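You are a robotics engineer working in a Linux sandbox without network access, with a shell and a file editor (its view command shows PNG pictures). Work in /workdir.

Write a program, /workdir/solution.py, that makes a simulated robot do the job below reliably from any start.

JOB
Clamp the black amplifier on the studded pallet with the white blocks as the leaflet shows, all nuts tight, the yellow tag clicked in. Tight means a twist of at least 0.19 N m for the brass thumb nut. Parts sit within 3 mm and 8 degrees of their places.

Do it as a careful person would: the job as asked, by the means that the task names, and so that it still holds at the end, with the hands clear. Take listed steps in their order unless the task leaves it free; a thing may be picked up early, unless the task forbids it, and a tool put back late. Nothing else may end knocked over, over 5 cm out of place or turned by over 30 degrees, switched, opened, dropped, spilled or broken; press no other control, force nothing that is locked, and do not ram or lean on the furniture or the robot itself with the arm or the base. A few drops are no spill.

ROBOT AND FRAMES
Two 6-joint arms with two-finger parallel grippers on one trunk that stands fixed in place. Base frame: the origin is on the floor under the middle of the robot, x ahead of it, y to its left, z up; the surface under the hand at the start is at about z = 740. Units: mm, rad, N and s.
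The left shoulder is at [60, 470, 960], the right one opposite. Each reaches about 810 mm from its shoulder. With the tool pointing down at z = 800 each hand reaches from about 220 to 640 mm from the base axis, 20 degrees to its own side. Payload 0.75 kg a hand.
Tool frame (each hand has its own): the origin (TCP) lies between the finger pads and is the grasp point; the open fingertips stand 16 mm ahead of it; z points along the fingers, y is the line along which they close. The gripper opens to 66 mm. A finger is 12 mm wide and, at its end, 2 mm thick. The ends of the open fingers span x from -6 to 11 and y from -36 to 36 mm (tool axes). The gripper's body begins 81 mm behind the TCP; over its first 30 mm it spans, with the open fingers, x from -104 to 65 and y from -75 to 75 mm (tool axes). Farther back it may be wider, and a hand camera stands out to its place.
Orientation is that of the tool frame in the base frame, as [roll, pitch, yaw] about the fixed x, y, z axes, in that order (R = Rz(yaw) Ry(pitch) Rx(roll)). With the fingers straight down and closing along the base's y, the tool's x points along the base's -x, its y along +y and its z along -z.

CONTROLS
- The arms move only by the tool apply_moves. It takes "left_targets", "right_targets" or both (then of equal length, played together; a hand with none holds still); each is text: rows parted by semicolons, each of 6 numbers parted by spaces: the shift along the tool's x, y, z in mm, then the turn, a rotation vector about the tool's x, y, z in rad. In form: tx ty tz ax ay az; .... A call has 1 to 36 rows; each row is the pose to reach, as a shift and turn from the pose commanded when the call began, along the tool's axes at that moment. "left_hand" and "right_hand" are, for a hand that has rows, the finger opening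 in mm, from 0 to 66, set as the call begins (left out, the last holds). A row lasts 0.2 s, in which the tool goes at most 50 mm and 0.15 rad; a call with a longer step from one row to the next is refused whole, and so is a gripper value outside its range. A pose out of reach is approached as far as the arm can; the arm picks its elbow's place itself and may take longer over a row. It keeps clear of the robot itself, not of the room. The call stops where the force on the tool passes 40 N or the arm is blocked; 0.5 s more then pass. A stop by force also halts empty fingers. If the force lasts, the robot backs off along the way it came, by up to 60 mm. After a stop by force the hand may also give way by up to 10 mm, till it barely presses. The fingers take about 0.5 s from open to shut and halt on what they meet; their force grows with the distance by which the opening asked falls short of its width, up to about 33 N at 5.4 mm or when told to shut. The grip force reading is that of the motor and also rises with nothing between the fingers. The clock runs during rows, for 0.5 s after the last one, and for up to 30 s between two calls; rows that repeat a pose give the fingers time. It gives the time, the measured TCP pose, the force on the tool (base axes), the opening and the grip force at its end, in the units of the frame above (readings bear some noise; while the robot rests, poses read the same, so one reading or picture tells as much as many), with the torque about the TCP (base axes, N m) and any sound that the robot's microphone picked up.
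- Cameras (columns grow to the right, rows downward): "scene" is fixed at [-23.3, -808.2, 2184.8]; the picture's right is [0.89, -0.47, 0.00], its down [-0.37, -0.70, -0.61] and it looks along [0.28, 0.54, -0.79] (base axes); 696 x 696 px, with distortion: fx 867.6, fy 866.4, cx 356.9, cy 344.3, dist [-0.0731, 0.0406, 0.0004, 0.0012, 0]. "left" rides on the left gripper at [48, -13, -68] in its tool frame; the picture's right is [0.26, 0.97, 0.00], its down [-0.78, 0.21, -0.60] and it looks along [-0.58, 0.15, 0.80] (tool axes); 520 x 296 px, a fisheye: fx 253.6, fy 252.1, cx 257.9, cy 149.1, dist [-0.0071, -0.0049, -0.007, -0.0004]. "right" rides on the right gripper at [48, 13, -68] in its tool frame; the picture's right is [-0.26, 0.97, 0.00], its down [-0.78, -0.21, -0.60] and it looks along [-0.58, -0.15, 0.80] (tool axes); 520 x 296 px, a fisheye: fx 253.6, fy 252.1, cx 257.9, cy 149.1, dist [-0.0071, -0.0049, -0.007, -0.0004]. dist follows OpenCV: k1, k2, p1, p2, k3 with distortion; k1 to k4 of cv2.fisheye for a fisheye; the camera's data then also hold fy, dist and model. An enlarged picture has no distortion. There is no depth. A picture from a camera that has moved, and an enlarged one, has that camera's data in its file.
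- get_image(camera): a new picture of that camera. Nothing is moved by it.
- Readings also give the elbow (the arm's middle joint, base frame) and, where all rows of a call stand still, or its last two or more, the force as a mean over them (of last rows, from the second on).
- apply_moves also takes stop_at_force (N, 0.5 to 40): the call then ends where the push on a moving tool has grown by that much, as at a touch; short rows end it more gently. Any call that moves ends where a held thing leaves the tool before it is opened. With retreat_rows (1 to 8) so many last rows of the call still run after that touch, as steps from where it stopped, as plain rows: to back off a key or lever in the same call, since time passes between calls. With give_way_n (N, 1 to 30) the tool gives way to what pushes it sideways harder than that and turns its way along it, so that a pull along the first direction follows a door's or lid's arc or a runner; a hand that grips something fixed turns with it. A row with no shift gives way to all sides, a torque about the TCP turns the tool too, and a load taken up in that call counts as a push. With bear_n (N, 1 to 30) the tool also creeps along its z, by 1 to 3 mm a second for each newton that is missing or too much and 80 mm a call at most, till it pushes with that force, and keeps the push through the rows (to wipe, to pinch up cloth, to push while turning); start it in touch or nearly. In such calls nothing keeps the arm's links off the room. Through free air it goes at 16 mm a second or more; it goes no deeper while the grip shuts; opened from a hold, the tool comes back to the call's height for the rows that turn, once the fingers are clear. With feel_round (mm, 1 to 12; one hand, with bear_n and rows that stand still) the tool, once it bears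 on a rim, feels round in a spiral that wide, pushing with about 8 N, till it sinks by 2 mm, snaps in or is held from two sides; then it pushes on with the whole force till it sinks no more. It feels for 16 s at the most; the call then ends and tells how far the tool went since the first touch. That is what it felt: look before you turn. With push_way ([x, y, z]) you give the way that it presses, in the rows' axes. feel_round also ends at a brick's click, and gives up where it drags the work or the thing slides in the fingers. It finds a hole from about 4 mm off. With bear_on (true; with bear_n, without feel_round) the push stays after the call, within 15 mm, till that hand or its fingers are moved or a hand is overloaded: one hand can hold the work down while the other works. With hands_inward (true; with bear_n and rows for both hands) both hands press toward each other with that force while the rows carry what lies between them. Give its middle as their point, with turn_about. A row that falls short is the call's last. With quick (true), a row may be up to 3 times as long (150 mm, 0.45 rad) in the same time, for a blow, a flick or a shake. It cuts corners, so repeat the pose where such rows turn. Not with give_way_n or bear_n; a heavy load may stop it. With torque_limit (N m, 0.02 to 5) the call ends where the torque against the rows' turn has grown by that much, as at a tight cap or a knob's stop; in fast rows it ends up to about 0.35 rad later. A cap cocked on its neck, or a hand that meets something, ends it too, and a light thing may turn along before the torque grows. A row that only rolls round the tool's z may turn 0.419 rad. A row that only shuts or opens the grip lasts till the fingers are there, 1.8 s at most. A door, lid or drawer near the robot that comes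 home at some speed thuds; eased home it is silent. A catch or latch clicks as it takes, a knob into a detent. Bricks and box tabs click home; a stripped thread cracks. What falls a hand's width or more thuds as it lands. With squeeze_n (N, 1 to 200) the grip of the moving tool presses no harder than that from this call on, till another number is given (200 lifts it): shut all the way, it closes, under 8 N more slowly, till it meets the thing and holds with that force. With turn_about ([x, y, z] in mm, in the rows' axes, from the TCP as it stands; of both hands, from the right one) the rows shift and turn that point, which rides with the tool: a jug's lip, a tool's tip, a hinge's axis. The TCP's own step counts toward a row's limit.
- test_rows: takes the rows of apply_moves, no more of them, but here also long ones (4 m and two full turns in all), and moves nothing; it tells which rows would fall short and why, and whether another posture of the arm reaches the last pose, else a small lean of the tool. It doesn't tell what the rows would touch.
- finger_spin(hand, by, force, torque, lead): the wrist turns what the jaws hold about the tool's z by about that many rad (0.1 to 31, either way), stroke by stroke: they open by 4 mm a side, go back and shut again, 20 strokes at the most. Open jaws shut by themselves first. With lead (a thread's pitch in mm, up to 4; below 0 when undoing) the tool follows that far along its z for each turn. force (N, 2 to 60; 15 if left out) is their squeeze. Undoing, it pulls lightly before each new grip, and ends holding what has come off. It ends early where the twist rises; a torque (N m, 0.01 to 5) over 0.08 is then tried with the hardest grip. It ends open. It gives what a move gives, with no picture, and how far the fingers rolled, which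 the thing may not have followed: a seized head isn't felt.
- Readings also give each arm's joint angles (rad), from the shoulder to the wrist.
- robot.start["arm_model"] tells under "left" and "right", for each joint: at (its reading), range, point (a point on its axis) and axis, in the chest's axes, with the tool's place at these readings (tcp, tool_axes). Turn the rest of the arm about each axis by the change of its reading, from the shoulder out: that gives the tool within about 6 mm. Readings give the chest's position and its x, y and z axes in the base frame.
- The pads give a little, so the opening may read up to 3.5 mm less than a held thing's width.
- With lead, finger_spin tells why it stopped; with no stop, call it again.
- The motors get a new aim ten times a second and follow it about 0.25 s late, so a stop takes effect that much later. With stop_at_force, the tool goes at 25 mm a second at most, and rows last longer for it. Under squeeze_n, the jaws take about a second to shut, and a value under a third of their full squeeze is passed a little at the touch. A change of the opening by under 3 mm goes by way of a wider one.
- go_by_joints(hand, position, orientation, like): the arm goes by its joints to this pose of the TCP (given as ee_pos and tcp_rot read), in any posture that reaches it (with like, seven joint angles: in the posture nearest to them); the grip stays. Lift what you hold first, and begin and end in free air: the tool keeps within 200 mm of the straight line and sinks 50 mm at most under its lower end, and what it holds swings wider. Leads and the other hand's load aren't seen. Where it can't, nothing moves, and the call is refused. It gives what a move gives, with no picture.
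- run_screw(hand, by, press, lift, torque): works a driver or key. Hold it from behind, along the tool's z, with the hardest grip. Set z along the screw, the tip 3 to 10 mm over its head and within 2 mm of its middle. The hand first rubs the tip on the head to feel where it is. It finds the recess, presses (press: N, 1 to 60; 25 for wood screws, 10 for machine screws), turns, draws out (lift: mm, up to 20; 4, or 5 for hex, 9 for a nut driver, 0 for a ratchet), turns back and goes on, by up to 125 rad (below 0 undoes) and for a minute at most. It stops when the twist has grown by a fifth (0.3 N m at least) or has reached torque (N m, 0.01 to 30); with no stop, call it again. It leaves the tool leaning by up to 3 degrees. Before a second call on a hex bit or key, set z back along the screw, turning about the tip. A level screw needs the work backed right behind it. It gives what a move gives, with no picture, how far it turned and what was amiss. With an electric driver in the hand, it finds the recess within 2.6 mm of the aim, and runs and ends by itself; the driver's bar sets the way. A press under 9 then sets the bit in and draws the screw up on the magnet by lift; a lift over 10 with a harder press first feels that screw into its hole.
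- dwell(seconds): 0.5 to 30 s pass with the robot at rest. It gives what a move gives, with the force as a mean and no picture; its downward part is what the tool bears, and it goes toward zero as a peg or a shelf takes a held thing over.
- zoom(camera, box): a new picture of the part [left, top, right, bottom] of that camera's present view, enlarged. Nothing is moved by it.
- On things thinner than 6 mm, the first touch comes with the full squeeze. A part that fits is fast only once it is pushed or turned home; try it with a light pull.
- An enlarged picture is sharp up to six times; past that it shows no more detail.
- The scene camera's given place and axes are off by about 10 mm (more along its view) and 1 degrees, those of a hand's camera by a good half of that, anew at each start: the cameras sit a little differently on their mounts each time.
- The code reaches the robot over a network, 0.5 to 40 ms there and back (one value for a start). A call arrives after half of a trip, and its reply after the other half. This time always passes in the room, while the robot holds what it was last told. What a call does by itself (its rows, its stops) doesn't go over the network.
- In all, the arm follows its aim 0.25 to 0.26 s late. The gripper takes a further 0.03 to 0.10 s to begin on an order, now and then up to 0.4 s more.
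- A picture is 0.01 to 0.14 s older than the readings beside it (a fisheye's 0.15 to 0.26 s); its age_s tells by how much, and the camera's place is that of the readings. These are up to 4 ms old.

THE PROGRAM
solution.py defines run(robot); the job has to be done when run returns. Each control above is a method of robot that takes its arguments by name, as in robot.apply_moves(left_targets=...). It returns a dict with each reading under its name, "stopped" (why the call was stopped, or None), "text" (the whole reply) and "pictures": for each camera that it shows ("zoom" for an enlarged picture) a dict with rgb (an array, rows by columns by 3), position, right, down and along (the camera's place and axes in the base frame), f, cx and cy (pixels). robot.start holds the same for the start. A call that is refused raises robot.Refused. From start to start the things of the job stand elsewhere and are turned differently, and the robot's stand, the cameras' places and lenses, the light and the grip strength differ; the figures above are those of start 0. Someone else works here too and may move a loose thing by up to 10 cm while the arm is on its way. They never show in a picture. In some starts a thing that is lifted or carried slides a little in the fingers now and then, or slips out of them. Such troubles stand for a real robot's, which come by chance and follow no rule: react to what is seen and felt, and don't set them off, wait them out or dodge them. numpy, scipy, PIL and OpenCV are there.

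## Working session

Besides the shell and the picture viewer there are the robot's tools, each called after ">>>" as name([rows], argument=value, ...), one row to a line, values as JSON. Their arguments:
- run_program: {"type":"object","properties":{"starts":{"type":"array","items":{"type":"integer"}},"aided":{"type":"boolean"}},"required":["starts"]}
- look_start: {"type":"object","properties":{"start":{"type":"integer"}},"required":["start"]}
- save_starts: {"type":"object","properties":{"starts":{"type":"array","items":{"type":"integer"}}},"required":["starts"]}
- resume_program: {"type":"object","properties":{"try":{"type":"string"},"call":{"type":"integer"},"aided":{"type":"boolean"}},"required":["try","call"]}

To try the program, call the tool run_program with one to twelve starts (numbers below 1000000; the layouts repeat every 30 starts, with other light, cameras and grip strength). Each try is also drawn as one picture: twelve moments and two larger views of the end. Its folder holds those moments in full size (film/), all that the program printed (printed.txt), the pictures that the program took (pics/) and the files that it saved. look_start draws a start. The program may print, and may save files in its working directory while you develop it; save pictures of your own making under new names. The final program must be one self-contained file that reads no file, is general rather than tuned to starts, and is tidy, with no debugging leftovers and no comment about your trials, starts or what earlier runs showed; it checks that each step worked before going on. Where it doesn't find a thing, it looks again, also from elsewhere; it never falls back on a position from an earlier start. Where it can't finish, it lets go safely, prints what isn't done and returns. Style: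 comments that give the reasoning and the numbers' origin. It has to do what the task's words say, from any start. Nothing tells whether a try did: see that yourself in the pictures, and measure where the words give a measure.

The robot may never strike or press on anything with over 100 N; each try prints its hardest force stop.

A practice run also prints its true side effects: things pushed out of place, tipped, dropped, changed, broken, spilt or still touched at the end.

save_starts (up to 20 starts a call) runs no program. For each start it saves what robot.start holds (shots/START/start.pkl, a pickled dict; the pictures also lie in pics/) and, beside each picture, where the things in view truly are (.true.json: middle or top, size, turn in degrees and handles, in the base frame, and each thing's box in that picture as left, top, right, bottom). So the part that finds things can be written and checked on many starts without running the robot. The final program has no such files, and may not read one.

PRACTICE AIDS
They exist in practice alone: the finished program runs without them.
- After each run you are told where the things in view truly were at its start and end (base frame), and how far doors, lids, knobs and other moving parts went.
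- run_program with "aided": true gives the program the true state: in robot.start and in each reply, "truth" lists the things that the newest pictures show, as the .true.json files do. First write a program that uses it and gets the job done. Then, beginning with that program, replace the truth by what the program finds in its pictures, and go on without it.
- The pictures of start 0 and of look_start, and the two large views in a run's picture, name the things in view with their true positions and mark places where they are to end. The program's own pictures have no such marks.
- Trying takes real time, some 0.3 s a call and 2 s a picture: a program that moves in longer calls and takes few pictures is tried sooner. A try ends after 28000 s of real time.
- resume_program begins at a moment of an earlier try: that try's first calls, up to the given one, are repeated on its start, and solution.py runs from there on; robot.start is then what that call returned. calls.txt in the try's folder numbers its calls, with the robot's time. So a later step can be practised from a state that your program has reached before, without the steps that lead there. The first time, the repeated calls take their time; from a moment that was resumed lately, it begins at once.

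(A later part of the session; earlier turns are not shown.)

```bash
cd /workdir; cat src/70_handling.py
```

```text
# ---------------------------------------------------------------------------
# Looking and handling. Each step is checked; one that fails raises Trouble.
# ---------------------------------------------------------------------------

# Where a hand looks over the table from, clear of the shelf: distance from the shoulder,
# heading inwards, further turn and lean (degrees). The open fingers hide part of each view.
LOOKOUTS = [(300, 55, 10, 0), (280, 45, -10, 15), (190, 25, -15, 18), (190, 25, -10, -12)]
NUT_GRIP = 36.3         # the TCP above a nut's underside: the fingertips then cover its head
NUT_WIDTH = 24.5
NUT_OPENING = 35        # the fingers then pass the amplifier as they turn back
STROKE = 2.6            # the wrist turns a nut from this far back to this far on
# The twist that is read holds the wrist's friction and some noise. A nut is tightened to FIRM;
# should the fingers slip before that, it is enough to pass the 0.19 N m asked for in two strokes.
FRICTION = 0.07
TIGHT, FIRM = 0.19 + FRICTION + 0.04, 0.19 + FRICTION + 0.12


def lookout(arm, radius, heading, turn=0, lean=0, height=110):
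    heading *= -arm.side * DEG
    return pointing(arm.shoulder + rot_z(heading) @ (radius, 0, height), heading - arm.side * turn * DEG, lean * DEG)


def parking(arm):
    return lookout(arm, 180, 20, height=50)


def over_nut(arm, T, roll, height):
    return pointing(T[:3, 3] + height * UP, arm.heading(T[:3, 3]), 0, roll)


def apart(A, B):
    """How far two poses of a part are apart, in mm at 30 mm from its middle."""
    step = step_of(inv(A) @ B)
    return norm(step[:3]) + 30 * norm(step[3:])


class Hands:
    def __init__(self, room):
        self.room, self.arms = room, room.arms

    def travel(self, arm, goal, opening=None):
        """Go there through free air; only one hand is over the table at a time."""
        for other in self.arms:
            if other is not arm:
                self.park(other)
        self.move(arm, goal, opening)

    def move(self, arm, goal, opening):
        arm.set_aim()
        arm.go(*route(self.room, arm, goal, opening or round(arm.opening)), opening=opening, rest=4)

    def park(self, arm):
        if norm(arm.miss(parking(arm))[:3]) > 30:
            self.move(arm, parking(arm), None if arm.load else OPEN)

    # -- Looking ------------------------------------------------------------

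    def see_load(self, arm, picture):
        """Measure how the load lies in the fingers: it can slide, and swing between the pads."""
        shape, pads, best = arm.load.kind.shape, pose((PAD, 0, FINGER_TIP - 4)), None
        for scale, swing in ((1, 0), (3, 0), (2, -15), (2, 15), (2, -30), (2, 30), (2, -45), (2, 45)):
            hold = pads @ pose(rotation=rot_y(swing * DEG)) @ inv(pads) @ arm.hold
            doubt = carried(inv(hold), spread((2 * scale, 1, 2 * scale), (1.5, 3 * scale, 2)))
            fit = fit_in_room(picture, shape, arm.tool() @ hold, doubt)
            is_held = shape.distance((inv(fit.T) @ arm.tool() @ pads)[:3, 3]) < 5
            if best is None or (fit.share > best.share + 0.06 and fit.merit > best.merit
                                and is_held and (fit.sure or swing == 0)):
                best = fit
            if best.share > 0.82:
                break
        log("note", "load", round(best.share, 2), (step_of(arm.tool() @ arm.hold) * 0 + step_of(inv(arm.hold) @ inv(arm.tool()) @ best.T) / [1, 1, 1, DEG, DEG, DEG]).round().astype(int).tolist())
        if best.good:
            arm.hold = inv(arm.tool()) @ best.T
            picture.open[painted(picture, silhouette(picture, arm.load.kind.points, best.T), 3)] = 0
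        return best.good

    def see_pallet(self, picture):
        """The pallet's pose as this very picture has it, so that the arm's errors cancel."""
        room, parts = self.room, self.room.things()[1:]
        # A calibrated camera has the pallet's height right to 0.5 mm, and its tilt to 0.1 degrees.
        for doubt in (spread((2, 2, 0.8), (0.15, 0.15, 0.7)), spread((9, 9, 1), (0.2, 0.2, 3.5))):
            fit = fit_in_room(picture, PALLET, room.pallet, doubt, parts)
            # Where it juts out over the white floor, its edges needn't be seen.
            if fit.good or (fit.matched > 25 and
                            fit_in_room(picture, PALLET, fit.T, spread(0.1, 0.1), parts + [room.brink]).share > 0.7):
                room.set_pallet(fit.T)
                return fit.T
        room.pallet_lost = True
        raise Trouble("the pallet isn't where it was")

    def see_parts(self, arm, picture):
        """Bring the loose parts in view up to date; gives the poses of those near the hand."""
        room, seen = self.room, {}
        forget_missing(room, picture)
        for patch in strange_patches(room, picture):
            if patch.is_whole and norm(patch.place - picture.pose[:3, 3]) < 300:
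                room.add(identify(room, picture, patch))
        for part in room.loose():
            if norm(part.middle() - arm.tool()[:3, 3]) < 110 + part.kind.radius:
                fit = refit(room, picture, part)
                if fit.good:
                    seen[part] = room.laid(part.kind, fit.T, on_ground=False)
                    part.T = room.laid(part.kind, fit.T)
        return seen

    def scan(self, arm):
        """Look for parts from where the hand is; each strange patch is enlarged to tell what it is."""
        room, picture = self.room, arm.look()
        if room.pallet_lost:
            fit = find_pallet(picture)
            if fit is None:
                return
            room.set_pallet(picture.pose @ fit.T)
        forget_missing(room, picture)
        for patch in strange_patches(room, picture):
            room.glimpses.append(patch)
            middle, half = middle_of(patch.outline), max(44, 0.8 * np.ptp(patch.outline, axis=0).max())
            is_near = norm(patch.place - picture.pose[:3, 3]) < (720 if patch.place[1] * arm.side > -60 else 350)
            is_new = not any(cv2.pointPolygonTest(silhouette(picture, part.kind.points, part.T), middle, False) > 0
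                             for part in room.loose())
            if patch.is_whole and is_near and is_new and room.missing():
                box = np.clip([middle - half, middle + half], 0, picture.size - 1)
                close = arm.look(box.astype(int).ravel().tolist())
                for kind in STEPS:                          # one kind after the other: a label isn't a block
                    for other in strange_patches(room, close):
                        if other.kind is kind and other.is_whole:
                            room.add(identify(room, close, other))

    def view_of(self, point, distance, roll):
        """The arm and the pose, if there are any, that show a point just ahead of the open fingers."""
        # The camera stands 48 mm beside and 68 mm behind the TCP; the point is 26 degrees off the tool's z.
        stand = pose(((distance + 68) * np.tan(26 * DEG) - 48, 0, -distance))
        views = [(arm, pointing(point, arm.heading(point), lean, roll) @ stand)
                 for arm, lean in itertools.product(self.arms, (-0.25, 0, 0.3, 0.6))]
        return sorted(((arm, T) for arm, T in views
                       if arm.reaches(T) and self.room.arm_gap(arm, T, hand_balls(OPEN)) > 6),
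                      key=lambda view: view[0].strain(view[1]))[:1]

    def search_views(self):
        """Where a thing was last seen, the table from afar, whatever was glimpsed, then all of it closely."""
        room = self.room
        for roll in (0, 2.4) * (room.lost_at is not None):
            yield from self.view_of((*room.lost_at[:2], room.table), 170, roll)
        for arm, view in itertools.product(self.arms, LOOKOUTS):
            yield arm, lookout(arm, *view)
        for roll in (0, 1.6, -1.6):
            for place in room.unexplained()[:4]:
                yield from self.view_of(place, 120, roll)
        for roll in (1.4, -1.4):
            yield from self.view_of(room.pallet[:3, 3], 170, roll)
        for y, x in itertools.product(np.linspace(room.right + 90, room.left - 90, 5), (room.front + 100, 580)):
            yield from self.view_of((x, y, room.table), 190, 0)

    def search(self):
        """Look about till nothing is missing."""
        room = self.room
        room.glimpses = []
        for arm, T in self.search_views():
            if not room.pallet_lost and not room.missing():
                break
            self.travel(arm, T, OPEN)
            self.scan(arm)
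        room.lost_at = None

    # -- Taking and putting down ----------------------------------------------

    def close_on(self, arm, T, width, slant=0):
        arm.go(backed(T, 1), step=6)
        arm.settle(T, tries=3)
        arm.grip(0)
        if not width - 3.5 < arm.opening < width + slant + 1.5:     # the pads give by up to 3.5 mm
            raise Trouble(f"the {arm.name} fingers closed to {arm.opening} mm instead of {width}")

    def pick(self, move):
        """Take the part; gives False if it lies so differently that the plan must be made anew."""
        arm, part, planned = move.arm, move.part, move.part.T
        self.travel(arm, arm.nearest(backed(planned @ move.grasp, 55)), move.openings[0])
        for last in (False, True):
            T = self.see_parts(arm, arm.look()).get(part)
            if T is None:
                self.room.lose(part)
                raise Trouble(f"a {part.kind.name} isn't where it was")
            gap = self.room.arm_gap(arm, part.T @ move.grasp, hand_balls(move.openings[0]))
            if apart(planned, T) > 12 or not arm.reaches(T @ move.grasp) or gap < min(move.need, 1) - 0.5:
                return False
            if not last:
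                arm.go(arm.nearest(backed(T @ move.grasp, 24)), step=10, rest=3)
                arm.settle(arm.nearest(backed(T @ move.grasp, 24)), 1.5, 2)
        self.close_on(arm, T @ move.grasp, move.width, move.slant)
        self.room.drop(part)
        if move.slant and arm.opening < move.width + 0.3 * move.slant:     # the jaws have turned it square
            T = T @ flat(0, 0, 0, wrap(4 * np.arctan2(move.grasp[1, 1], move.grasp[0, 1])) / 4)
        arm.load, arm.hold, arm.taken_at = part, inv(arm.tool()) @ T, arm.tool()
        arm.go(arm.nearest(lifted(arm.tool(), max(25, part.kind.entry + 6))), step=8)
        arm.sounds.clear()
        return True

    def tug(self, tug):
        """Draw a part along. Pressed with 5 N, it sticks to the fingertips rather than to the table."""
        arm, part, planned = tug.arm, tug.part, tug.part.T
        self.travel(arm, arm.nearest(backed(tug.start, 55)), max(tug.opening, 30))
        T = self.see_parts(arm, arm.look()).get(part)
        off = None if T is None else apply(T, part.kind.middle) - apply(planned, part.kind.middle)
        if off is not None and norm(off) < 8:
            start = shifted(tug.start, off)
            arm.grip(tug.opening)
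            arm.go(backed(start, 8), step=8)
            arm.settle(backed(start, 8), 1.2, 2)
            arm.go(start, step=2)
            if tug.opening:
                arm.settle(start, 1.2, 2)
                arm.grip(0)
            log("note", "tug", arm.miss(start).round(1), arm.opening)
            arm.press(0 if tug.opening else 5, shifted(tug.end, off))
            log("note", "tugged", arm.miss(shifted(tug.end, off)).round(1), arm.opening)
            arm.grip(tug.opening)
            arm.go(lifted(arm.tool(), 25), step=5)

    def let_go(self, arm, opening):
        """Open and draw back along the fingers; the load stays where it is."""
        part = arm.load
        arm.relax()
        arm.grip(opening)
        if part:
            part.T, arm.load = self.room.laid(part.kind, arm.tool() @ arm.hold), None
            self.room.add(part)
        arm.go(backed(arm.tool(), 20), step=8, rest=0)
        arm.go(arm.nearest(backed(arm.tool(), 30)), step=15, rest=4)

    def hover(self, arm, target, height):
        T = arm.nearest(lifted(target @ inv(arm.hold), height))
        if not arm.reaches(T):
            raise Trouble(f"the {arm.load.kind.name} lies too badly in the fingers")
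        self.travel(arm, T)

    def put_down(self, arm, target, opening):
        self.hover(arm, target, 25)
        picture = arm.look()
        self.see_load(arm, picture)
        self.see_parts(arm, picture)
        for shift in (0 * UP, *(mm * turn[:3, 0] for mm in (6, 12) for turn in TURNS[::3]), 4 * UP, 8 * UP):
            goal = shifted(target, shift) @ inv(arm.hold)
            load = as_balls(apply(lifted(goal, 3) @ arm.hold, arm.load.kind.points))
            if (arm.reaches(goal) and self.room.gap(load) > 0
                    and self.room.arm_gap(arm, lifted(goal, 2), hand_balls(opening)) > 0):
                break
        else:
            raise Trouble(f"there is no room to put the {arm.load.kind.name} down")
        arm.go(lifted(goal, 4), step=6)
        arm.settle(lifted(goal, 4), 1.2, 2)
        arm.go(lifted(goal, -2), step=2, rest=2)            # a little too low, so that it surely stands
        arm.load.stops.append(apply(target, arm.load.kind.middle))
        self.let_go(arm, opening)
        self.see_parts(arm, arm.look())

    def set_aside(self, arm):
        """Put the load down as it lies in the fingers, upright if that can be done."""
        room, part = self.room, arm.load
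        spots = room.free_spots(part)
        spots = spots[np.argsort(norm(spots - arm.tool()[:3, 3], axis=1))[:40]]
        targets = (np.array(lying_at(part.kind, part.kind.stances, spots))[:, None] @ part.kind.spins).reshape(-1, 4, 4)
        on_pallet = np.array([room.ground(T[:3, 3]) > room.table for T in targets])
        cost = (arm.strain(targets @ inv(arm.hold)) + 0.003 * norm(targets[:, :3, 3] - arm.tool()[:3, 3], axis=1)
                + 2 * REGRASP * (targets[:, 2, 2] < 0.99) + 0.5 * on_pallet)
        for target in targets[np.argsort(cost)[:min(400, np.isfinite(cost).sum())]]:
            opening = room.roomy_opening(arm, target @ inv(arm.hold), round(arm.opening) + 2, part, target, 0)
            if opening:
                return self.put_down(arm, target, opening)
        self.put_back(arm)

    def put_back(self, arm):
        """The last resort: let go of the load where it was taken, and look for it anew."""
        part = arm.load
        self.travel(arm, arm.nearest(lifted(arm.taken_at, 25)))
        arm.go(lifted(arm.taken_at, 1), step=4)
        self.let_go(arm, min(arm.opening + 12, OPEN))
        self.room.lose(part)

    # -- Fitting --------------------------------------------------------------

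    def lower(self, arm, goal, kind):
        """Bring the load down onto its seat; tells whether it got there."""
        def height():
            return -arm.miss(goal)[2]

        def feel():
            arm.play([arm.aim] * 3, bear_n=8, feel_round=3, push_way=(-arm.tool()[2, :3]).tolist())

        # The tag's chamfer need only be in the ring's: it is pushed home after it is let go.
        inside = kind.entry - (1.4 if kind is TAG else 2.5)
        arm.go(lifted(goal, kind.entry + 3), step=4)
        arm.settle(lifted(goal, kind.entry + 3), 0.6)
        arm.go(lifted(goal, kind.entry - 7), step=2, rest=2)
        log("lower", kind.name, "entry", height(), arm.miss(goal))
        if height() > inside:
            arm.press(6)
            log("lower", kind.name, "pressed", height(), arm.miss(goal))
        if height() > inside:
            feel()
            log("lower", kind.name, "felt", height(), arm.miss(goal))
        if height() > inside or kind is TAG:
            return height() < inside
        if height() > 1:
            arm.go(lifted(goal, -3), step=4, rest=2)
            log("lower", kind.name, "home", height(), arm.miss(goal))
        if height() > 4 and kind is BLOCK:
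            self.clear_flange(arm, goal)
            log("lower", kind.name, "cam", height(), arm.miss(goal))
        if height() > 4:
            feel()
            log("lower", kind.name, "felt home", height(), arm.miss(goal))
        if height() > 2:
            arm.press(6)
            log("lower", kind.name, "pressed home", height(), arm.miss(goal))
        return height() < 3.5 and norm(arm.miss(goal)[:2]) < 10         # farther off, it is beside its stud

    def clear_flange(self, arm, goal):
        """The amplifier has 1 mm of play to either side, and a block passes its flange by
        only 0.5 mm. Turned by 12.5 degrees each way on its stud, the block's lip pushes
        the amplifier back to the middle; then the block is rocked down past the flange."""
        stud = goal @ arm.hold @ flat(0, BLOCK_HOLE, 0)
        path = [(0, 14), (6, 14), (10, 14), (12.5, 14), (0, 14), (-6, 14), (-10, 14), (-12.5, 14),
                (-3, 13), (-3, 7), (0, 6), (2.5, 6), (0, -3)]
        arm.go(*(stud @ flat(0, 0, height, turn * DEG) @ inv(stud) @ goal for turn, height in path), step=4, rest=2)

    def fit(self, arm, target, opening):
        """Put the load on its place; load and pallet are measured in one picture."""
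        room, part, kind = self.room, arm.load, arm.load.kind
        place = inv(room.pallet) @ target
        self.hover(arm, target, kind.entry + 13)
        for _ in range(4):
            picture = arm.look()
            if not self.see_load(arm, picture):
                break
            goal = self.see_pallet(picture) @ place @ inv(arm.hold)
            if not arm.reaches(goal) or room.arm_gap(arm, lifted(goal, 1.5), hand_balls(opening)) < -1.5:
                break
            above = arm.nearest(lifted(goal, kind.entry + 13))
            if norm(arm.miss(above)[:2]) < 8 and norm(arm.miss(above)[3:]) < 0.08:
                if self.lower(arm, goal, kind) or kind is TAG and self.snapped():
                    self.let_go(arm, opening)
                    part.place = place
                    if kind is TAG and not self.snapped():
                        self.push_in(arm, apply(goal @ arm.hold, TAG_TOP * UP), opening)
                    return self.check_fitted(arm, part)
                arm.go(lifted(arm.tool(), kind.entry + 13 + arm.miss(goal)[2]), step=5)
                arm.set_aim()
            arm.go(above, step=8, rest=4)
        raise Trouble(f"the {kind.name} doesn't go into its place")

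    def check_fitted(self, arm, part):
        """Look whether the part sits as it should, from other sides too if need be."""
        room = self.room
        for other, T in [(arm, None)] + [view for roll in (1.4, -1.4, 0)
                                         for view in self.view_of(part.middle(), 75, roll)]:
            if T is not None:
                self.travel(other, T, OPEN)
            picture = other.look()
            seat = self.see_pallet(picture) @ part.place
            fit = fit_in_room(picture, part.kind.shape, seat, spread((1, 1, 1.5), (1.5, 1.5, 3)), room.things(part))
            log("fitted", part.kind.name, step_of(inv(seat) @ fit.T), fit.share)
            if fit.good and sits(part.kind, seat, fit.T):
                return
        room.lose(part)
        raise Trouble(f"a {part.kind.name} doesn't sit right")

    # -- Making fast ------------------------------------------------------------

    def snapped(self):
        """A catch snaps as it takes and pops as it lets go, so the latest sound tells."""
        return self.arms[0].sounds[-1:] in (["snap"], ["click"])

    def push_in(self, arm, top, opening):
        """Press the tag down with the shut fingers, harder and harder; it snaps at 5 to 7 N.
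        Pressed while it is held, or off its middle, it might jam and take the pallet along."""
        T = on_tips(pose(top, arm.tool()[:3, :3]))
        arm.set_aim()
        arm.grip(0)
        for force in (7, 11, 16, 22):
            if not self.snapped():
                arm.go(lifted(T, 7), step=8)
                arm.settle(lifted(T, 7))
                arm.go(T, step=2)
                arm.press(force)
                log("note", "click", force, self.snapped(), arm.miss(T)[:3].round(1).tolist())
        self.let_go(arm, 0)
        arm.grip(opening)

    def check_tag(self, tag):
        """A tag that lies in its ring and hasn't snapped is taken out and fitted anew."""
        tag.done = self.snapped()
        if not tag.done:
            tag.place = None
            raise Trouble("the tag hasn't clicked in")

    def grip_nut(self, arm, nut, roll, height, ahead=0):
        """Take hold of a nut on its stud, with the TCP so high over its underside and so far behind its axis."""
        arm.set_aim()
        arm.roll(roll, rest=3)
        picture = arm.look()
        T = self.see_pallet(picture) @ nut.place
        fit = fit_in_room(picture, NUT.shape, T, spread((0.7, 0.7, 0.7), 0.3), self.room.things(nut))
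        log("note", "nut", round(fit.share, 2), (inv(T) @ fit.T)[:3, 3].round(1).tolist())
        T = over_nut(arm, fit.T if fit.good else T, roll, height) @ pose((-ahead, 0, 0))
        self.close_on(arm, T, NUT_WIDTH - 1, 1)

    def run_down(self, arm, nut):
        """One long stroke of the wrist on a nut that still turns freely."""
        self.grip_nut(arm, nut, -STROKE, NUT_GRIP)
        # Fingers that slip round a seated nut work their way off it, so the stroke ends by torque.
        speed = 0.4 if nut.place[2, 3] > BLOCK_TOP + 1.6 else 0.25
        stopped = arm.roll(STROKE, speed, torque_limit=0.08)["stopped"]
        sunk = (arm.q[5] + STROKE) / (2 * np.pi)            # the thread's pitch is 1 mm
        nut.place = lifted(nut.place, -min(sunk, nut.place[2, 3] - BLOCK_TOP))
        nut.seated = bool(stopped) or nut.place[2, 3] < BLOCK_TOP + 0.1
        log("stroke", nut.place[2, 3], nut.seated, arm.twist, arm.q[5], arm.opening, arm.reply["stopped"])
        arm.relax()
        arm.grip(NUT_OPENING)

    def wrench(self, arm, nut):
        """One short stroke on a seated nut, in steps of 4 degrees (0.04 N m); gives the greatest twist.

        The fingertips may slip at 0.22 N m, so the nut is taken deep in the jaws, where they
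        hold twice that. They then have room only while they close along the amplifier's side.
        """
        along = wrap(2 * (arm.heading(nut.T[:3, 3]) - yaw_of(self.room.pallet)) + np.pi) / 2
        self.grip_nut(arm, nut, along - 0.4, NUT_GRIP - 14.5, 2)
        twist = 0
        for _ in range(12):
            arm.roll(arm.aim[5] + 0.07, rest=0)
            twist = max(twist, arm.twist)
            log("wrench", arm.twist, arm.aim[5] - arm.q[5], arm.q[5])
            if twist >= FIRM:
                break
        log("stroke", nut.place[2, 3], nut.seated, arm.twist, arm.q[5], arm.opening, None)
        arm.relax()
        arm.grip(NUT_OPENING)
        arm.go(lifted(arm.tool(), 20), step=8, rest=3)
        return twist

    def tighten(self, nut):
        arm = min(self.arms, key=lambda arm: arm.radius(nut.middle()))
        self.travel(arm, over_nut(arm, nut.T, -STROKE, NUT_GRIP + 25), NUT_OPENING)
        twists = []
        for _ in range(16):                                 # 7 turns take 9 strokes
            if not nut.seated:
                self.run_down(arm, nut)
                continue
            twists.append(self.wrench(arm, nut))
            nut.seated = twists[-1] > FRICTION + 0.1
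            nut.done = twists[-1] >= FIRM or sum(twist > TIGHT for twist in twists) > 1
            if nut.done:
                return arm.go(arm.nearest(lifted(arm.tool(), 25)), step=15)
        raise Trouble("a nut doesn't get tight")

    # -- The pallet -----------------------------------------------------------

    def drag(self, shift, yaw):
        """Slide the pallet by a shift: by the amplifier once that is clamped, else by the
        free stud that turns it most nearly to the given yaw."""
        room = self.room

        def pulled(handle, by):
            """Its friction acts as if at three quarters of its radius (measured), which sets how much it turns."""
            point = handle.T[:3, 3]
            lever = (point - room.pallet[:3, 3]) * (1, 1, 0)
            turn = rot_z(np.cross(lever, by)[2] / ((0.75 * PALLET.extent) ** 2 + lever @ lever))
            return pose(point + by - turn @ point, turn) @ room.pallet

        studs = [Part(STUD, room.pallet @ flat(*place[:2, 3], 0)) for place in room.free_places(NUT)]
        studs.sort(key=lambda stud: abs(wrap(yaw_of(pulled(stud, shift)) - yaw))
                   + 0.001 * min(arm.radius(stud.T[:3, 3]) for arm in self.arms))
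        is_clamped = sum(nut.done for nut in room.fitted(NUT)) >= 2
        for handle in (room.fitted(AMPLIFIER) if is_clamped else []) + studs:
            kind, place = handle.kind, inv(room.pallet) @ handle.T
            cost = strains(room, kind, np.array([handle.T, shifted(handle.T, 1.3 * shift)])).sum(1)
            for a, s, g in sorted(np.argwhere(np.isfinite(cost)), key=lambda index: cost[tuple(index)]):
                arm, grasp = self.arms[a], kind.spins[s] @ kind.grasps[g]
                opening = room.roomy_opening(arm, handle.T @ grasp, kind.widths[g], handle, handle.T, 2)
                end = shifted(handle.T @ grasp, 1.3 * shift)
                if opening and room.arm_gap(arm, end, GRIPPER) > 0:
                    self.travel(arm, arm.nearest(backed(handle.T @ grasp, 45)), opening)
                    T = self.see_pallet(arm.look()) @ place @ grasp
                    arm.go(arm.nearest(backed(T, 24)), step=10)
                    self.close_on(arm, T, kind.widths[g])
                    start = arm.tool()
                    # The soft arm trails by about 12 mm under the pallet's friction.
                    arm.go(shifted(start, shift * (1 + 12 / norm(shift))), step=5, rest=3)
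                    room.set_pallet(pulled(handle, -arm.miss(start)[:3]))
                    self.let_go(arm, opening)
                    self.see_pallet(arm.look())
                    return
        raise Trouble("the pallet can't be got hold of")
```

```bash
cd /workdir; cat src/80_job.py src/30_arm.py
```

```text
# ---------------------------------------------------------------------------
# The job.
# ---------------------------------------------------------------------------

# A nut is turned by an upright hand, which reaches 599 mm from its shoulder and is
# steady to about this far. The pallet is drawn nearer for the work if need be.
STEADY_REACH = 582.0
AT_HOME = 30.0          # the pallet is slid back to within this much: 50 mm are allowed
MOST_STEPS = 150        # the job takes 20 to 35 steps if nothing goes wrong
MOST_TROUBLES = 8       # with no headway between them


class Job:
    def __init__(self, robot):
        sounds = []
        self.arms = [Arm(robot, "left", sounds), Arm(robot, "right", sounds)]
        self.room = Room(self.arms)
        self.hands = Hands(self.room)
        self.home = None                # where the pallet stood
        self.failed = []                # the moves that went wrong
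        self.move = None                # the move in hand

    def prepare(self):
        """Find the pallet, calibrate on it, and map the furniture."""
        room, views = self.room, []
        for arm in self.arms:           # straight back first: the shelf may be beside a hand
            arm.set_aim()
            arm.go(shifted(arm.tool(), (min(0, 230 - arm.tool()[0, 3]), 0, 0)), parking(arm), opening=OPEN)
        for arm in self.arms:
            for view in LOOKOUTS:
                arm.go(lookout(arm, *view), rest=4)
                picture = arm.look()
                picture.green = arm.green = table_colour(picture) if arm.green is None else arm.green
                views.append((arm, arm.q, picture))
            arm.go(parking(arm))
        found = ((picture, find_pallet(picture)) for first in range(len(LOOKOUTS))
                 for _, _, picture in views[first::len(LOOKOUTS)])
        picture, fit = next(((picture, fit) for picture, fit in found if fit), (None, None))
        if fit is None:
            raise Trouble("the pallet isn't found")
        rough = picture.pose @ fit.T
        calibration = Calibration(self.arms, flat(*rough[:2, 3], TABLE + PLATE, yaw_of(rough)))
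        for arm in self.arms:
            arm.go(lookout(arm, *LOOKOUTS[0]))
            views_taken = calibration.tour(arm)
            arm.go(lookout(arm, *LOOKOUTS[0]), parking(arm))
            if views_taken < 6:
                raise Trouble(f"the {arm.name} camera doesn't make out the pallet")
        log("cal", calibration.x, (calibration.residuals(calibration.x) ** 2).sum(), len(calibration.views))
        room.table = calibration.x[26] - PLATE
        room.set_pallet(flat(*calibration.x[24:]))
        for arm, q, picture in views:
            picture.pose = arm.tool(q) @ arm.eye()
        map_furniture(room, [picture for _, _, picture in views])
        self.home = room.pallet
        self.hands.search()
        return True

    def reach(self, pallet):
        """How far the worst stud is from the nearer shoulder."""
        return max(min(arm.radius(apply(pallet, (x, y, 0))) for arm in self.arms) for x, y in STUDS)

    def in_the_way(self, shift):
        """The loose parts that the pallet would come near; it sways by some 10 mm when it is pulled."""
        found = []
        for part in self.room.loose():
            points = apply(part.T, part.kind.points) * (1, 1, 0) + (self.room.table + 5) * UP
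            if min(PALLET.distance(apply(inv(shifted(self.room.pallet, s * shift)), points)).min()
                   for s in np.linspace(0.3, 1.1, 5)) < 12:
                found.append(part)
        return found

    def working_shift(self):
        """The pallet's least troublesome shift that brings all studs well within reach,
        but no nearer to the robot's body than a hand has room for."""
        options = []
        for y in range(-150, 151, 10):
            for x in range(0, -250, -5):
                shift = np.array([x, y, 0.0])
                pallet = shifted(self.room.pallet, shift)
                if self.reach(pallet) < STEADY_REACH - 10:
                    cost = norm(shift) + 40 * len(self.in_the_way(shift)) + 3 * max(0, 355 - pallet[0, 3])
                    options.append((cost, shift))
                    break
        return min(options, key=lambda option: option[0])[1]

    def slide_pallet(self, shift):
        """One step towards shifting the pallet: put a part out of its way, or pull it a bit."""
        room = self.room
        for part in self.in_the_way(shift):
            path = [(PALLET, shifted(room.pallet, s * shift)) for s in (0.4, 0.8, 1.2)]
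            spots = room.free_spots(part, path)
            spots = spots[np.argsort(norm(spots - part.middle(), axis=1))[:16]]
            return self.carry([part], lying_at(part.kind, part.kind.stances[:1], spots), False)
        self.hands.drag(shift / np.ceil(norm(shift) / 50), yaw_of(self.home))

    def carry(self, parts, goals, are_places):
        """One move of one of the parts towards one of the goals."""
        def barred(arm, part, grasp):
            return any(arm is move.arm and part is move.part and apart(grasp, move.grasp) < 10 for move in self.failed)

        move = self.move = plan(self.room, parts, goals, barred)
        if move is None:
            tug = next(filter(None, (helpful_tug(self.room, part) for part in parts)), None)
            if tug:
                self.hands.tug(tug)
            for part in parts:
                self.room.lose(part)
            raise Trouble(f"no grasp gets at a {parts[0].kind.name} where it lay")
        log("move", move.part.kind.name, move.arm.name, move.part.T, move.grasp, move.target, move.is_last, move.openings)
        if self.hands.pick(move):
            if move.is_last and are_places:
                self.hands.fit(move.arm, move.target, move.openings[1])
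            else:
                self.hands.put_down(move.arm, move.target, move.openings[1])

    def step(self):
        """Do the next thing that the leaflet asks for; gives False when nothing is left."""
        room, hands = self.room, self.hands
        slack = next((part for part in room.fitted() if not part.done), None)
        kind = slack.kind if slack else next((kind for kind in STEPS if room.free_places(kind)), None)
        holder = next((arm for arm in self.arms if arm.load), None)
        if holder:
            hands.set_aside(holder)
        elif room.pallet_lost or room.lost_at is not None:
            hands.search()
            if room.pallet_lost:
                raise Trouble("the pallet isn't found")
        elif kind and not slack and not room.loose(kind):
            hands.search()
            if room.free_places(kind) and not room.loose(kind):
                raise Trouble(f"no {kind.name} is found")
        elif kind not in (TAG, None) and self.reach(room.pallet) > STEADY_REACH + 8 * bool(room.fitted()):
            self.slide_pallet(self.working_shift())
        elif slack:
            (hands.tighten if kind is NUT else hands.check_tag)(slack)
        elif kind:
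            self.carry(room.loose(kind), [room.pallet @ place for place in room.free_places(kind)], True)
        elif norm(self.home[:2, 3] - room.pallet[:2, 3]) > AT_HOME:
            shift = self.home[:3, 3] - room.pallet[:3, 3]
            self.slide_pallet(shift * (1 - 12 / norm(shift)))
        else:
            return False
        return True

    def recover(self):
        """After a step has gone wrong: note what has slipped away, and free the empty hands."""
        if self.move:
            self.failed.append(self.move)
        for arm in self.arms * (self.home is not None):
            if arm.load and arm.grip(0) and arm.opening < arm.load.kind.widths.min() - 4:
                log("note", "lost", arm.load.kind.name, arm.tool()[:3, 3].round())
                arm.load, self.room.lost_at = None, arm.tool()[:3, 3]
            here, behind = (self.room.arm_gap(arm, backed(arm.tool(), back), hand_balls(round(arm.opening)))
                            for back in (0, 50))
            if arm.load is None and here < min(behind, 30):
                self.hands.let_go(arm, np.clip(arm.opening + 14, NUT_OPENING, OPEN))

    def attempt(self, action, *arguments):
        """Do something; gives None if it goes wrong, else whether there is more to do."""
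        try:
            return bool(action(*arguments))
        # The last three may come of a degenerate patch or fit; a new look clears that up.
        except (Trouble, self.arms[0].robot.Refused, ValueError, ArithmeticError, cv2.error) as trouble:
            print("Trouble:", trouble)
            log("trouble", str(trouble))
            return None

    def left_to_do(self):
        room = self.room
        if self.home is None:
            return ["the whole job"]
        return ([f"fitting a {kind.name}" for kind in STEPS for _ in room.free_places(kind)]
                + [f"making a {part.kind.name} fast" for part in room.fitted() if not part.done]
                + ["sliding the pallet back"] * int(norm(self.home[:2, 3] - room.pallet[:2, 3]) > AT_HOME))

    def run(self):
        troubles = collections.Counter()                    # by how much was left to do
        for _ in range(MOST_STEPS):
            self.move = None
            if self.home is not None: log("step", self.arms[0].reply["clock"], self.arms[1].reply["clock"], snapshot(self))
            if max(arm.reply["clock"] for arm in self.arms) > 4000: break
            more = self.attempt(self.prepare if self.home is None else self.step)
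            if more is None:
                troubles[tuple(self.left_to_do())] += 1
                self.attempt(self.recover)
            if more is False or MOST_TROUBLES in troubles.values():
                break
        for arm in self.arms * (self.home is not None):
            for unload in (self.hands.set_aside, self.hands.put_back):
                if arm.load:
                    self.attempt(unload, arm)
            self.attempt(self.hands.park, arm)
        print("Not done: " + ", ".join(self.left_to_do()) if self.left_to_do() else "Done.")


def run(robot):
    Job(robot).run()
# ---------------------------------------------------------------------------
# An arm: its geometry, its hidden errors, and moving it in spite of friction.
# ---------------------------------------------------------------------------

# Link lengths and the elbow's offset angle, from robot.start["arm_model"].
UPPER_ARM, FOREARM, HAND, BEND = 305.86, 300.0, 199.75, 0.196
# The joints' ranges less a margin. The elbow is kept from stretching fully
# and the wrist from lining up with the forearm, where control gets poor.
JOINT_LOW = np.array([-2.9, -1.7, BEND + 0.26, -2.0, 0.25, -2.9])
JOINT_HIGH = np.array([2.9, 1.2, 2.9, 2.0, 2.1, 2.9])
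# How far each joint's aim must lead before friction lets it move (measured).
DEAD_BAND = np.array([5, 12, 7, 1, 1, 5]) * 1e-3
# The joints' stiffness in N mm per rad (measured by pressing on the pallet).
STIFFNESS = np.array([165, 165, 110, 16, 16, 15]) * 1e3


class Trouble(Exception):
    """A step didn't go as it should have."""


def forward(shoulder, q):
    base = rot_z(q[0])
    upper, fore = base @ rot_y(q[1] + BEND), base @ rot_y(q[1] + q[2])
    R = fore @ rot_z(q[3]) @ rot_y(q[4]) @ rot_z(q[5])
    return pose(shoulder + UPPER_ARM * upper[:, 2] + FOREARM * fore[:, 2] + HAND * R[:, 2], R)


def inverse(shoulder, T):
    """The elbow-up joints for one pose or many; out of reach, the elbow comes out straight."""
    x, y, z = np.moveaxis(T[..., :3, 3] - HAND * T[..., :3, 2] - shoulder, -1, 0)
    span, turn, slope = np.sqrt(x * x + y * y + z * z), np.arctan2(y, x), np.arctan2(np.hypot(x, y), z)
    near, far = (np.arccos(np.minimum(1, (a * a + span * span - b * b) / (2 * a * span)))
                 for a, b in ((UPPER_ARM, FOREARM), (FOREARM, UPPER_ARM)))
    c, s, cp, sp = (v[..., None] for v in (np.cos(turn), np.sin(turn), np.cos(slope + far), np.sin(slope + far)))
    out, side, up = c * T[..., 0, :3] + s * T[..., 1, :3], c * T[..., 1, :3] - s * T[..., 0, :3], T[..., 2, :3]
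    under, along = cp * out - sp * up, sp * out + cp * up               # the tool's axes, seen by the forearm
    return np.stack([turn, slope - near - BEND, near + far + BEND, np.arctan2(side[..., 2], under[..., 2]),
                     np.arccos(np.clip(along[..., 2], -1, 1)), np.arctan2(along[..., 1], -along[..., 0])], -1)


def pointing(position, heading, lean=0.0, roll=0.0):
    """A tool that points down, leans towards the heading, and is rolled about its own z."""
    return pose(position, rot_z(heading) @ rot_y(np.pi - lean) @ rot_z(roll))


class Arm:
    """Poses given to and by an arm are true ones: its known errors are taken out."""

    def __init__(self, robot, name, sounds):
        self.robot, self.name, self.sounds = robot, name, sounds        # both arms share the microphone
        self.side = 1 if name == "left" else -1
        self.shoulder = np.array([60.0, 470.0 * self.side, 960.0])
        # Six joint offsets, then the step by which the camera is off its mount.
        self.errors = np.zeros(12)
        self.mount = pose((47.55, -12.6 * self.side, -67.6), Rotation.from_euler(
            "ZXZ", (-90 - 14.83 * self.side, 36.64, 180), degrees=True).as_matrix())
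        self.mirror = np.array([-self.side, 1, 1, -self.side, 1, -self.side])
        self.read(robot.start)
        self.aim, self.aim_known = self.q.copy(), False
        self.green = None                                   # the table's colour in its camera
        self.load, self.hold = None, None                   # the part it holds, and its pose in the tool
        self.taken_at = None                                # where the tool took that part

    def read(self, reply):
        log("reply", setattr(self, "reply", reply))
        self.q = np.delete(reply[self.name + "_joint angles"], 2) * self.mirror
        self.opening = reply[self.name + "_gripper_width"]
        self.twist = reply[self.name + "_ft_torque"][2]
        return self.listen(reply)

    def listen(self, reply):
        self.sounds += re.findall("snap|click|pop", reply["text"])
        return reply

    def tool(self, q=None, errors=None):
        errors = self.errors if errors is None else errors
        return forward(self.shoulder, (self.q if q is None else q) + errors[:6])

    def eye(self, errors=None):
        """The camera's pose in the tool's frame."""
        return self.mount @ motion((self.errors if errors is None else errors)[6:])

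    def joints(self, T):
        return wrap(inverse(self.shoulder, T) - self.errors[:6])

    def strain(self, T):
        """How awkward tool poses are: 0 when easy, about 1 when poor, infinite out of reach."""
        q = self.joints(T)
        elbow = q[..., 2] + min(self.errors[2], 0)
        fits = (q > JOINT_LOW).all(-1) & (q < JOINT_HIGH).all(-1) & (elbow > JOINT_LOW[2])
        lean = np.arccos(np.clip(-T[..., 2, 2], -1, 1))
        stretch = 10 * np.maximum(0.75 - elbow, 0) ** 2 + 400 * np.maximum(q[..., 1] - 1.15, 0) ** 2
        return np.where(fits, (lean / 0.8) ** 2 + stretch + 0.3 * (q[..., 5] / 2.9) ** 4 + 0.1 * q[..., 3] ** 2, np.inf)

    def reaches(self, T):
        return np.isfinite(self.strain(T))

    def nearest(self, T):
        """T, drawn towards the shoulder as far as it takes to reach it."""
        inward = -rot_z(self.heading(T[:3, 3] - HAND * T[:3, 2]))[:, 0]
        return next((shifted(T, d * inward) for d in range(0, 200, 2) if self.reaches(shifted(T, d * inward))), T)

    def heading(self, point):
        return np.arctan2(point[1] - self.shoulder[1], point[0] - self.shoulder[0])

    def radius(self, point):
        return norm(np.asarray(point)[:2] - self.shoulder[:2])

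    def sag(self, q):
        """How far the soft joints hang below their aim (measured; it grows with the reach)."""
        radius = self.radius(forward(self.shoulder, q)[:3, 3])
        return np.array([0, 0.042, 0.016, 0, 0, 0]) * radius * 1e-3

    def play(self, aims, opening=None, **options):
        """Send rows that take the joints' aims through the given values."""
        for first in range(0, len(aims), 36):
            part = aims[first:first + 36]
            back = inv(forward(self.shoulder, self.aim))
            rows = [" ".join(f"{v:.5f}" for v in step_of(back @ forward(self.shoulder, q))) for q in part]
            arguments = {self.name + "_targets": ";".join(rows), **options}
            if opening is not None:
                arguments[self.name + "_hand"] = float(np.clip(opening, 0, OPEN))
            reply = self.read(self.robot.apply_moves(**arguments))
            self.aim = part[-1]
            log("play", self.name, self.aim, self.q, options, {k: v for k, v in reply.items() if k not in ("pictures", "truth")})
            if reply["stopped"] or "bear_n" in options or "out of reach" in reply["text"]:
                self.lose_aim("torque_limit" in options)
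                if reply["stopped"] and not options.keys() & {"bear_n", "torque_limit"}:
                    raise Trouble(f"the {self.name} arm was stopped: {reply['stopped']}")
                break
        return reply

    def lose_aim(self, leans):
        """The robot has changed its aim by itself: to where the joints are, so that the arm
        leans on what it holds, or, after a push, to where it barely presses."""
        self.aim, self.aim_known = self.q - (0 if leans else self.sag(self.q)), False

    def set_aim(self):
        """Rows are relative, so a lost aim is set anew, in free air, by an absolute move."""
        if not self.aim_known:
            T = forward(self.shoulder, self.aim)
            try:
                self.read(self.robot.go_by_joints(
                    hand=self.name, position=T[:3, 3].tolist(),
                    orientation=Rotation.from_matrix(T[:3, :3]).as_euler("xyz").tolist(),
                    like=np.insert(self.aim * self.mirror, 2, 0).tolist()))
                self.aim_known = True
            except self.robot.Refused:
                pass

    def line(self, start, end, step):
        """Aims along a straight line; the joints lead the turn, so it keeps to their ranges."""
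        a, b = forward(self.shoulder, start), forward(self.shoulder, end)
        turn = abs(end - start)
        count = int(max(norm(b[:3, 3] - a[:3, 3]) / step, turn[:5].max() / 0.1,
                        (turn[3:].sum() + turn[0] + abs((end - start)[1:3].sum())) / 0.115)) + 1
        aims = []
        for s in np.arange(1, count) / count:
            between = start + s * (end - start)
            T = pose(a[:3, 3] + s * (b[:3, 3] - a[:3, 3]), forward(self.shoulder, between)[:3, :3])
            q = inverse(self.shoulder, T)
            aims.append(q if q[2] > BEND + 0.1 and abs(q - between).max() < 1 else between)
        return aims + [end]

    def go(self, *poses, step=32.0, rest=1, **options):
        """Go through the poses. Each joint's aim leads it by what its friction takes."""
        path = [self.q]
        for T in poses:                                     # a corner is given twice, or it would be cut
            path += path[1:][-1:] + self.line(path[-1], self.joints(T), step)
        lead = np.clip(self.aim + self.sag(self.q) - self.q, -0.8 * DEAD_BAND, 0.8 * DEAD_BAND)
        aims = []
        for before, q in zip(path, path[1:]):
            lead = np.clip(lead + 12 * (q - before), -0.8 * DEAD_BAND, 0.8 * DEAD_BAND)
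            aims.append(q - self.sag(q) + lead)
        return self.play(self.line(self.aim, aims[0], 48) + aims[1:] + aims[-1:] * rest, **options)

    def miss(self, T):
        """How far the tool is from T, as a step in the base's axes."""
        now = self.tool()
        return np.r_[T[:3, 3] - now[:3, 3], Rotation.from_matrix(T[:3, :3] @ now[:3, :3].T).as_rotvec()]

    def settle(self, T, within=0.8, tries=4):
        """Come to T closely: each joint that is off gets an aim just past its dead band."""
        q = self.joints(T)
        for _ in range(tries):
            miss = self.miss(T)
            if norm(miss[:2]) < within and abs(miss[2]) < 2 * within and norm(miss[3:]) < 0.012:
                break
            off = q - self.q
            lead = q - self.sag(q) + 0.8 * DEAD_BAND * np.sign(off)
            further = self.aim + 0.7 * off
            aim = np.where(off > 0, np.maximum(lead, further), np.minimum(lead, further))
            aim = np.where(abs(off) > np.array([0.6, 0.6, 0.8, 1.5, 1.5, 3]) * 1e-3, aim, self.aim)
            self.play(self.line(self.aim, aim, 30) + [aim] * 2)

    def relax(self):
        """Take the aim back to where the tool is, so that it won't jump when it is let go."""
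        self.go(self.tool())

    def press(self, force, to=None):
        """Press down from where the tool is, and slide on to a pose. Aiming lower would also push
        sideways, as the joints differ in stiffness, so each joint leads by what its own torque needs."""
        levers = [forward(self.shoulder, self.q + step)[2, 3] - forward(self.shoulder, self.q)[2, 3]
                  for step in 1e-5 * np.eye(6)]
        path = [self.q] * 2 + self.line(self.q, self.q if to is None else self.joints(to), 4)
        return self.play([q - self.sag(q) - force * np.array(levers) / 1e-5 / STIFFNESS for q in path])

    def roll(self, angle, step=0.4, rest=1, **options):
        """Turn the wrist's last joint alone to this angle."""
        angles = np.linspace(self.aim[5], angle, int(abs(angle - self.aim[5]) / step) + 2)[1:]
        return self.play([np.r_[self.aim[:5], a] for a in (*angles, *[angle] * rest)], **options)

    def grip(self, opening):
        return self.play([self.aim] * 4, opening)

    def look(self, box=None, masked=True):
        """A picture, or an enlarged part of it, with the fingers masked out."""
        if box is None:
            reply = self.robot.get_image(camera=self.name)
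        else:
            reply = self.robot.zoom(camera=self.name, box=box)
        data = self.listen(reply)["pictures"][self.name if box is None else "zoom"]
        picture = Picture(data, self.tool() @ self.eye(), self.green)
        log("look", self.name, self.q, self.errors, self.opening, data, self.green, reply.get("truth"))
        if masked:
            Fingers(self.opening).mask(picture, self.eye())
        return picture
```

```bash
cd /workdir; cp dev/final_038.py solution.py; ls runs | tail -20; cat dev/resume.py dev/mksn.py dev/far3.py; cat runs/039_start224/printed.txt; tail -5 runs/039_start224/calls.txt
```

```text
032_start215
032_start216
033_start215
034_start215
035_start215
036_start215
037_start215
038_start222
038_start223
038_start224
038_start225
038_start226
038_start227
038_start228
038_start229
038_start230
038_start231
038_start232
038_start233
039_start224
def restore(job, s):
    room=job.room
    for a,e,g in zip(job.arms,s['errors'],s['green']): a.errors,a.green=np.array(e),np.array(g)
    room.table=s['table']; room.set_table(*s['edges']); room.set_leaflet(np.eye(4)); room.leaflet=(room.leaflet[0],np.array(s['leaflet']))
    room.parts=[]
    for p in s['parts']:
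        part=Part([k for k in STEPS if k.name.endswith(p[0])][0],np.array(p[1]),None if p[2] is None else np.array(p[2]))
        if part.kind in (NUT,TAG): part.done=part.seated=p[3]
        room.parts.append(part)
    room.set_pallet(np.array(s['pallet'])); job.home=np.array(s['home'])
from an import *
def lit(x):
    if isinstance(x,np.ndarray): return np.round(x,6).tolist()
    if isinstance(x,(list,tuple)): return [lit(y) for y in x]
    if isinstance(x,dict): return {k:lit(v) for k,v in x.items()}
    if isinstance(x,np.generic): return x.item()
    return x
out={}
for a in sys.argv[1:]:
    r,_,n=a.partition(':'); L,d=getlog(r)
    s=[l for l in L if l[0]=='step'][int(n or 0)][3]
    p=[l for l in L if l[0]=='look'][0][5]
    out[r]=lit(s)
    out[r]['key']=lit(list([l for l in L if l[0]=='play'][0][5]['right_ee_pos']))
print('SN=',out)
print('''def mine(robot):
    return min(SN.items(),key=lambda kv: norm(np.array(kv[1]["key"])-robot.start["right_ee_pos"]))
def restored(robot,fresh=True):
    name,s=mine(robot); job=Job(_Counting(robot)); restore(job,s); print(name)
    if fresh:
        for arm in job.arms:
            arm.set_aim(); arm.go(shifted(arm.tool(), (min(0, 230 - arm.tool()[0, 3]), 0, 0)), parking(arm), opening=OPEN)
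    return name,job
''')
# the whole flow on the mock for far parts
from far import *
Hands.tighten=lambda s,nut:setattr(nut,'done',True)
_tug=Hands.tug
def tug(s,t):
    t.arm.robot.width=0; t.arm.robot.notes.append(f'TUG{(t.end-t.start)[:3,3][:2].round().astype(int).tolist()}'); _tug(s,t)
    t.part.T=dragged(t.part.middle(),t.part.kind.radius,apply(t.start,(PAD,0,FINGER_TIP)),(t.end-t.start)[:3,3])@t.part.T
Hands.tug=tug
Arm.press=(lambda old:lambda s,force,*a:(mock._press(s,force,*a) if a else old(s,force)))(Arm.press)
import mock
def search(s):
    p=s.room.subject
    if p not in s.room.parts: s.room.add(p)
    for arm,T in s.view_of((*p.middle()[:2],s.room.table),170,0): s.travel(arm,T,OPEN)
    s.room.lost_at=None
Hands.search=search
def play(J,R,p):
    J.room.subject=p; tr=0
    for i in range(30):
        debug.LOG.clear(); J.move=None
        try:
            if not J.step(): break
        except (Trouble,R.Refused) as t:
            R.notes.append(f"!!{str(t)[:28]}"); tr+=1
            if tr>7: break
            J.recover()
        if p.place is not None: return True
if __name__=='__main__':
    C=pickle.load(open('far.pkl','rb')); C=[(i,c) for i,c in enumerate(C) if (str(i) in sys.argv[3:] if sys.argv[3:] else 675<c[4]<765)]
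    for i,c in C[int(sys.argv[1])::int(sys.argv[2])]:
        J,R,p=stage(*c[:4]); t0=time.time(); ok=play(J,R,p)
        print(i,c[0],p.kind.name,c[3][:2,3].round(),'r',round(c[4]),'leaf',round(c[5]),'ok' if ok else 'FAIL',' '.join(k for k,_ in itertools.groupby(R.notes)),f'{time.time()-t0:.0f}s',flush=True)
  at [([623.0, -15.0, 754.0], 0, 0)]
[-24. -42.   1.] [625. -14. 771.] 41 [0.68 1.17 0.7  0.01 0.53 0.05]
  at [([625.0, -21.0, 750.0], -137, 73)]
none
105 280.3 s apply_moves
106 282.3 s apply_moves
107 285.7 s apply_moves
108 285.8 s get_image
109 286.0 s zoom
```

```bash
cd /workdir/dev; cat debug.py | head -70; cat exp_push.py; cat ../runs/039_start224/calls.txt | tail -25; grep -n "_press" -A8 mock.py | head -40
```

```text
import pickle as _pickle
LOG=[]
def log(*a): LOG.append(a)
def dump(): _pickle.dump(LOG,open('log.pkl','wb'))
def snapshot(job):
    r=job.room
    return dict(errors=[a.errors for a in job.arms],green=[a.green for a in job.arms],table=r.table,pallet=r.pallet,edges=(r.front,r.right,r.left),leaflet=r.leaflet[1],home=job.home,
        parts=[(p.kind.name,p.T,p.place,p.done) for p in r.parts],ncall=NCALL[0])
NCALL=[0]


class _Counting:
    def __init__(s,r): s._r=r
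    def __getattr__(s,k):
        v=getattr(s._r,k)
        if k in('start','Refused'): return v
        def f(**kw):
            NCALL[0]+=1; return v(**kw)
        return f
def run(robot):
    try: experiment(robot)
    finally: dump()
def experiment(robot):
    name,job=restored(robot); room,hands=job.room,job.hands
    def find(kind,at):
        near=lambda:[p for p in room.loose(kind) if norm(p.T[:2,3]-at)<45]
        for roll in (0,2.4):
            for arm,T in hands.view_of((*at,room.table),170,roll):
                if not near(): hands.travel(arm,T,OPEN); hands.scan(arm)
        print('  at',[(p.middle().round().tolist(),round(yaw_of(p.T)/DEG),round(tilt_of(p.T)/DEG)) for p in near()])
        return near()[0] if near() else None
    for kind,at,n in ((AMPLIFIER,(502,400),1),(REST,(674,391),1),(NUT,(630,141),2),(BLOCK,(585,-142),1)):
        log("step",job.arms[0].reply["clock"],job.arms[1].reply["clock"],snapshot(job))
        p=find(kind,at)
        for _ in range(n):
            if p is None: break
            tug=helpful_tug(room,p)
            if tug is None:
                arm,T=next(touches(room,p)); tug=Tug(p,arm,T,shifted(T,-40*rot_z(arm.heading(T[:3,3]))[:,0])); print('own')
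            sh=(tug.end-tug.start)[:3,3]
            print(kind.name,sh.round(),tug.start[:3,3].round(),round(180-tilt_of(tug.start)/DEG))
            job.attempt(hands.tug,tug); room.lose(p)
            p=find(kind,p.middle()[:2]+0.6*sh[:2])
85 221.4 s get_image
86 225.6 s apply_moves
87 225.6 s get_image
88 229.4 s apply_moves
89 233.4 s apply_moves
90 233.4 s get_image
91 233.6 s zoom
92 241.9 s zoom
93 243.3 s zoom
94 250.7 s zoom
95 251.5 s zoom
96 255.9 s apply_moves
97 256.0 s get_image
98 256.3 s zoom
99 269.8 s apply_moves
100 269.9 s get_image
101 271.7 s apply_moves
102 273.8 s apply_moves
103 275.0 s apply_moves
104 276.7 s apply_moves
105 280.3 s apply_moves
106 282.3 s apply_moves
107 285.7 s apply_moves
108 285.8 s get_image
109 286.0 s zoom
65:_press=Arm.press
66-def press(s,force,*a):
67-    s.robot.snap=s.load is None; return s.play([s.aim]*3)
68-Arm.press=press
69-_move=Hands.move
70-def move(s,arm,goal,opening):
71-    arm.robot.free=True
72-    try: _move(s,arm,goal,opening)
73-    finally: arm.robot.free=False
```

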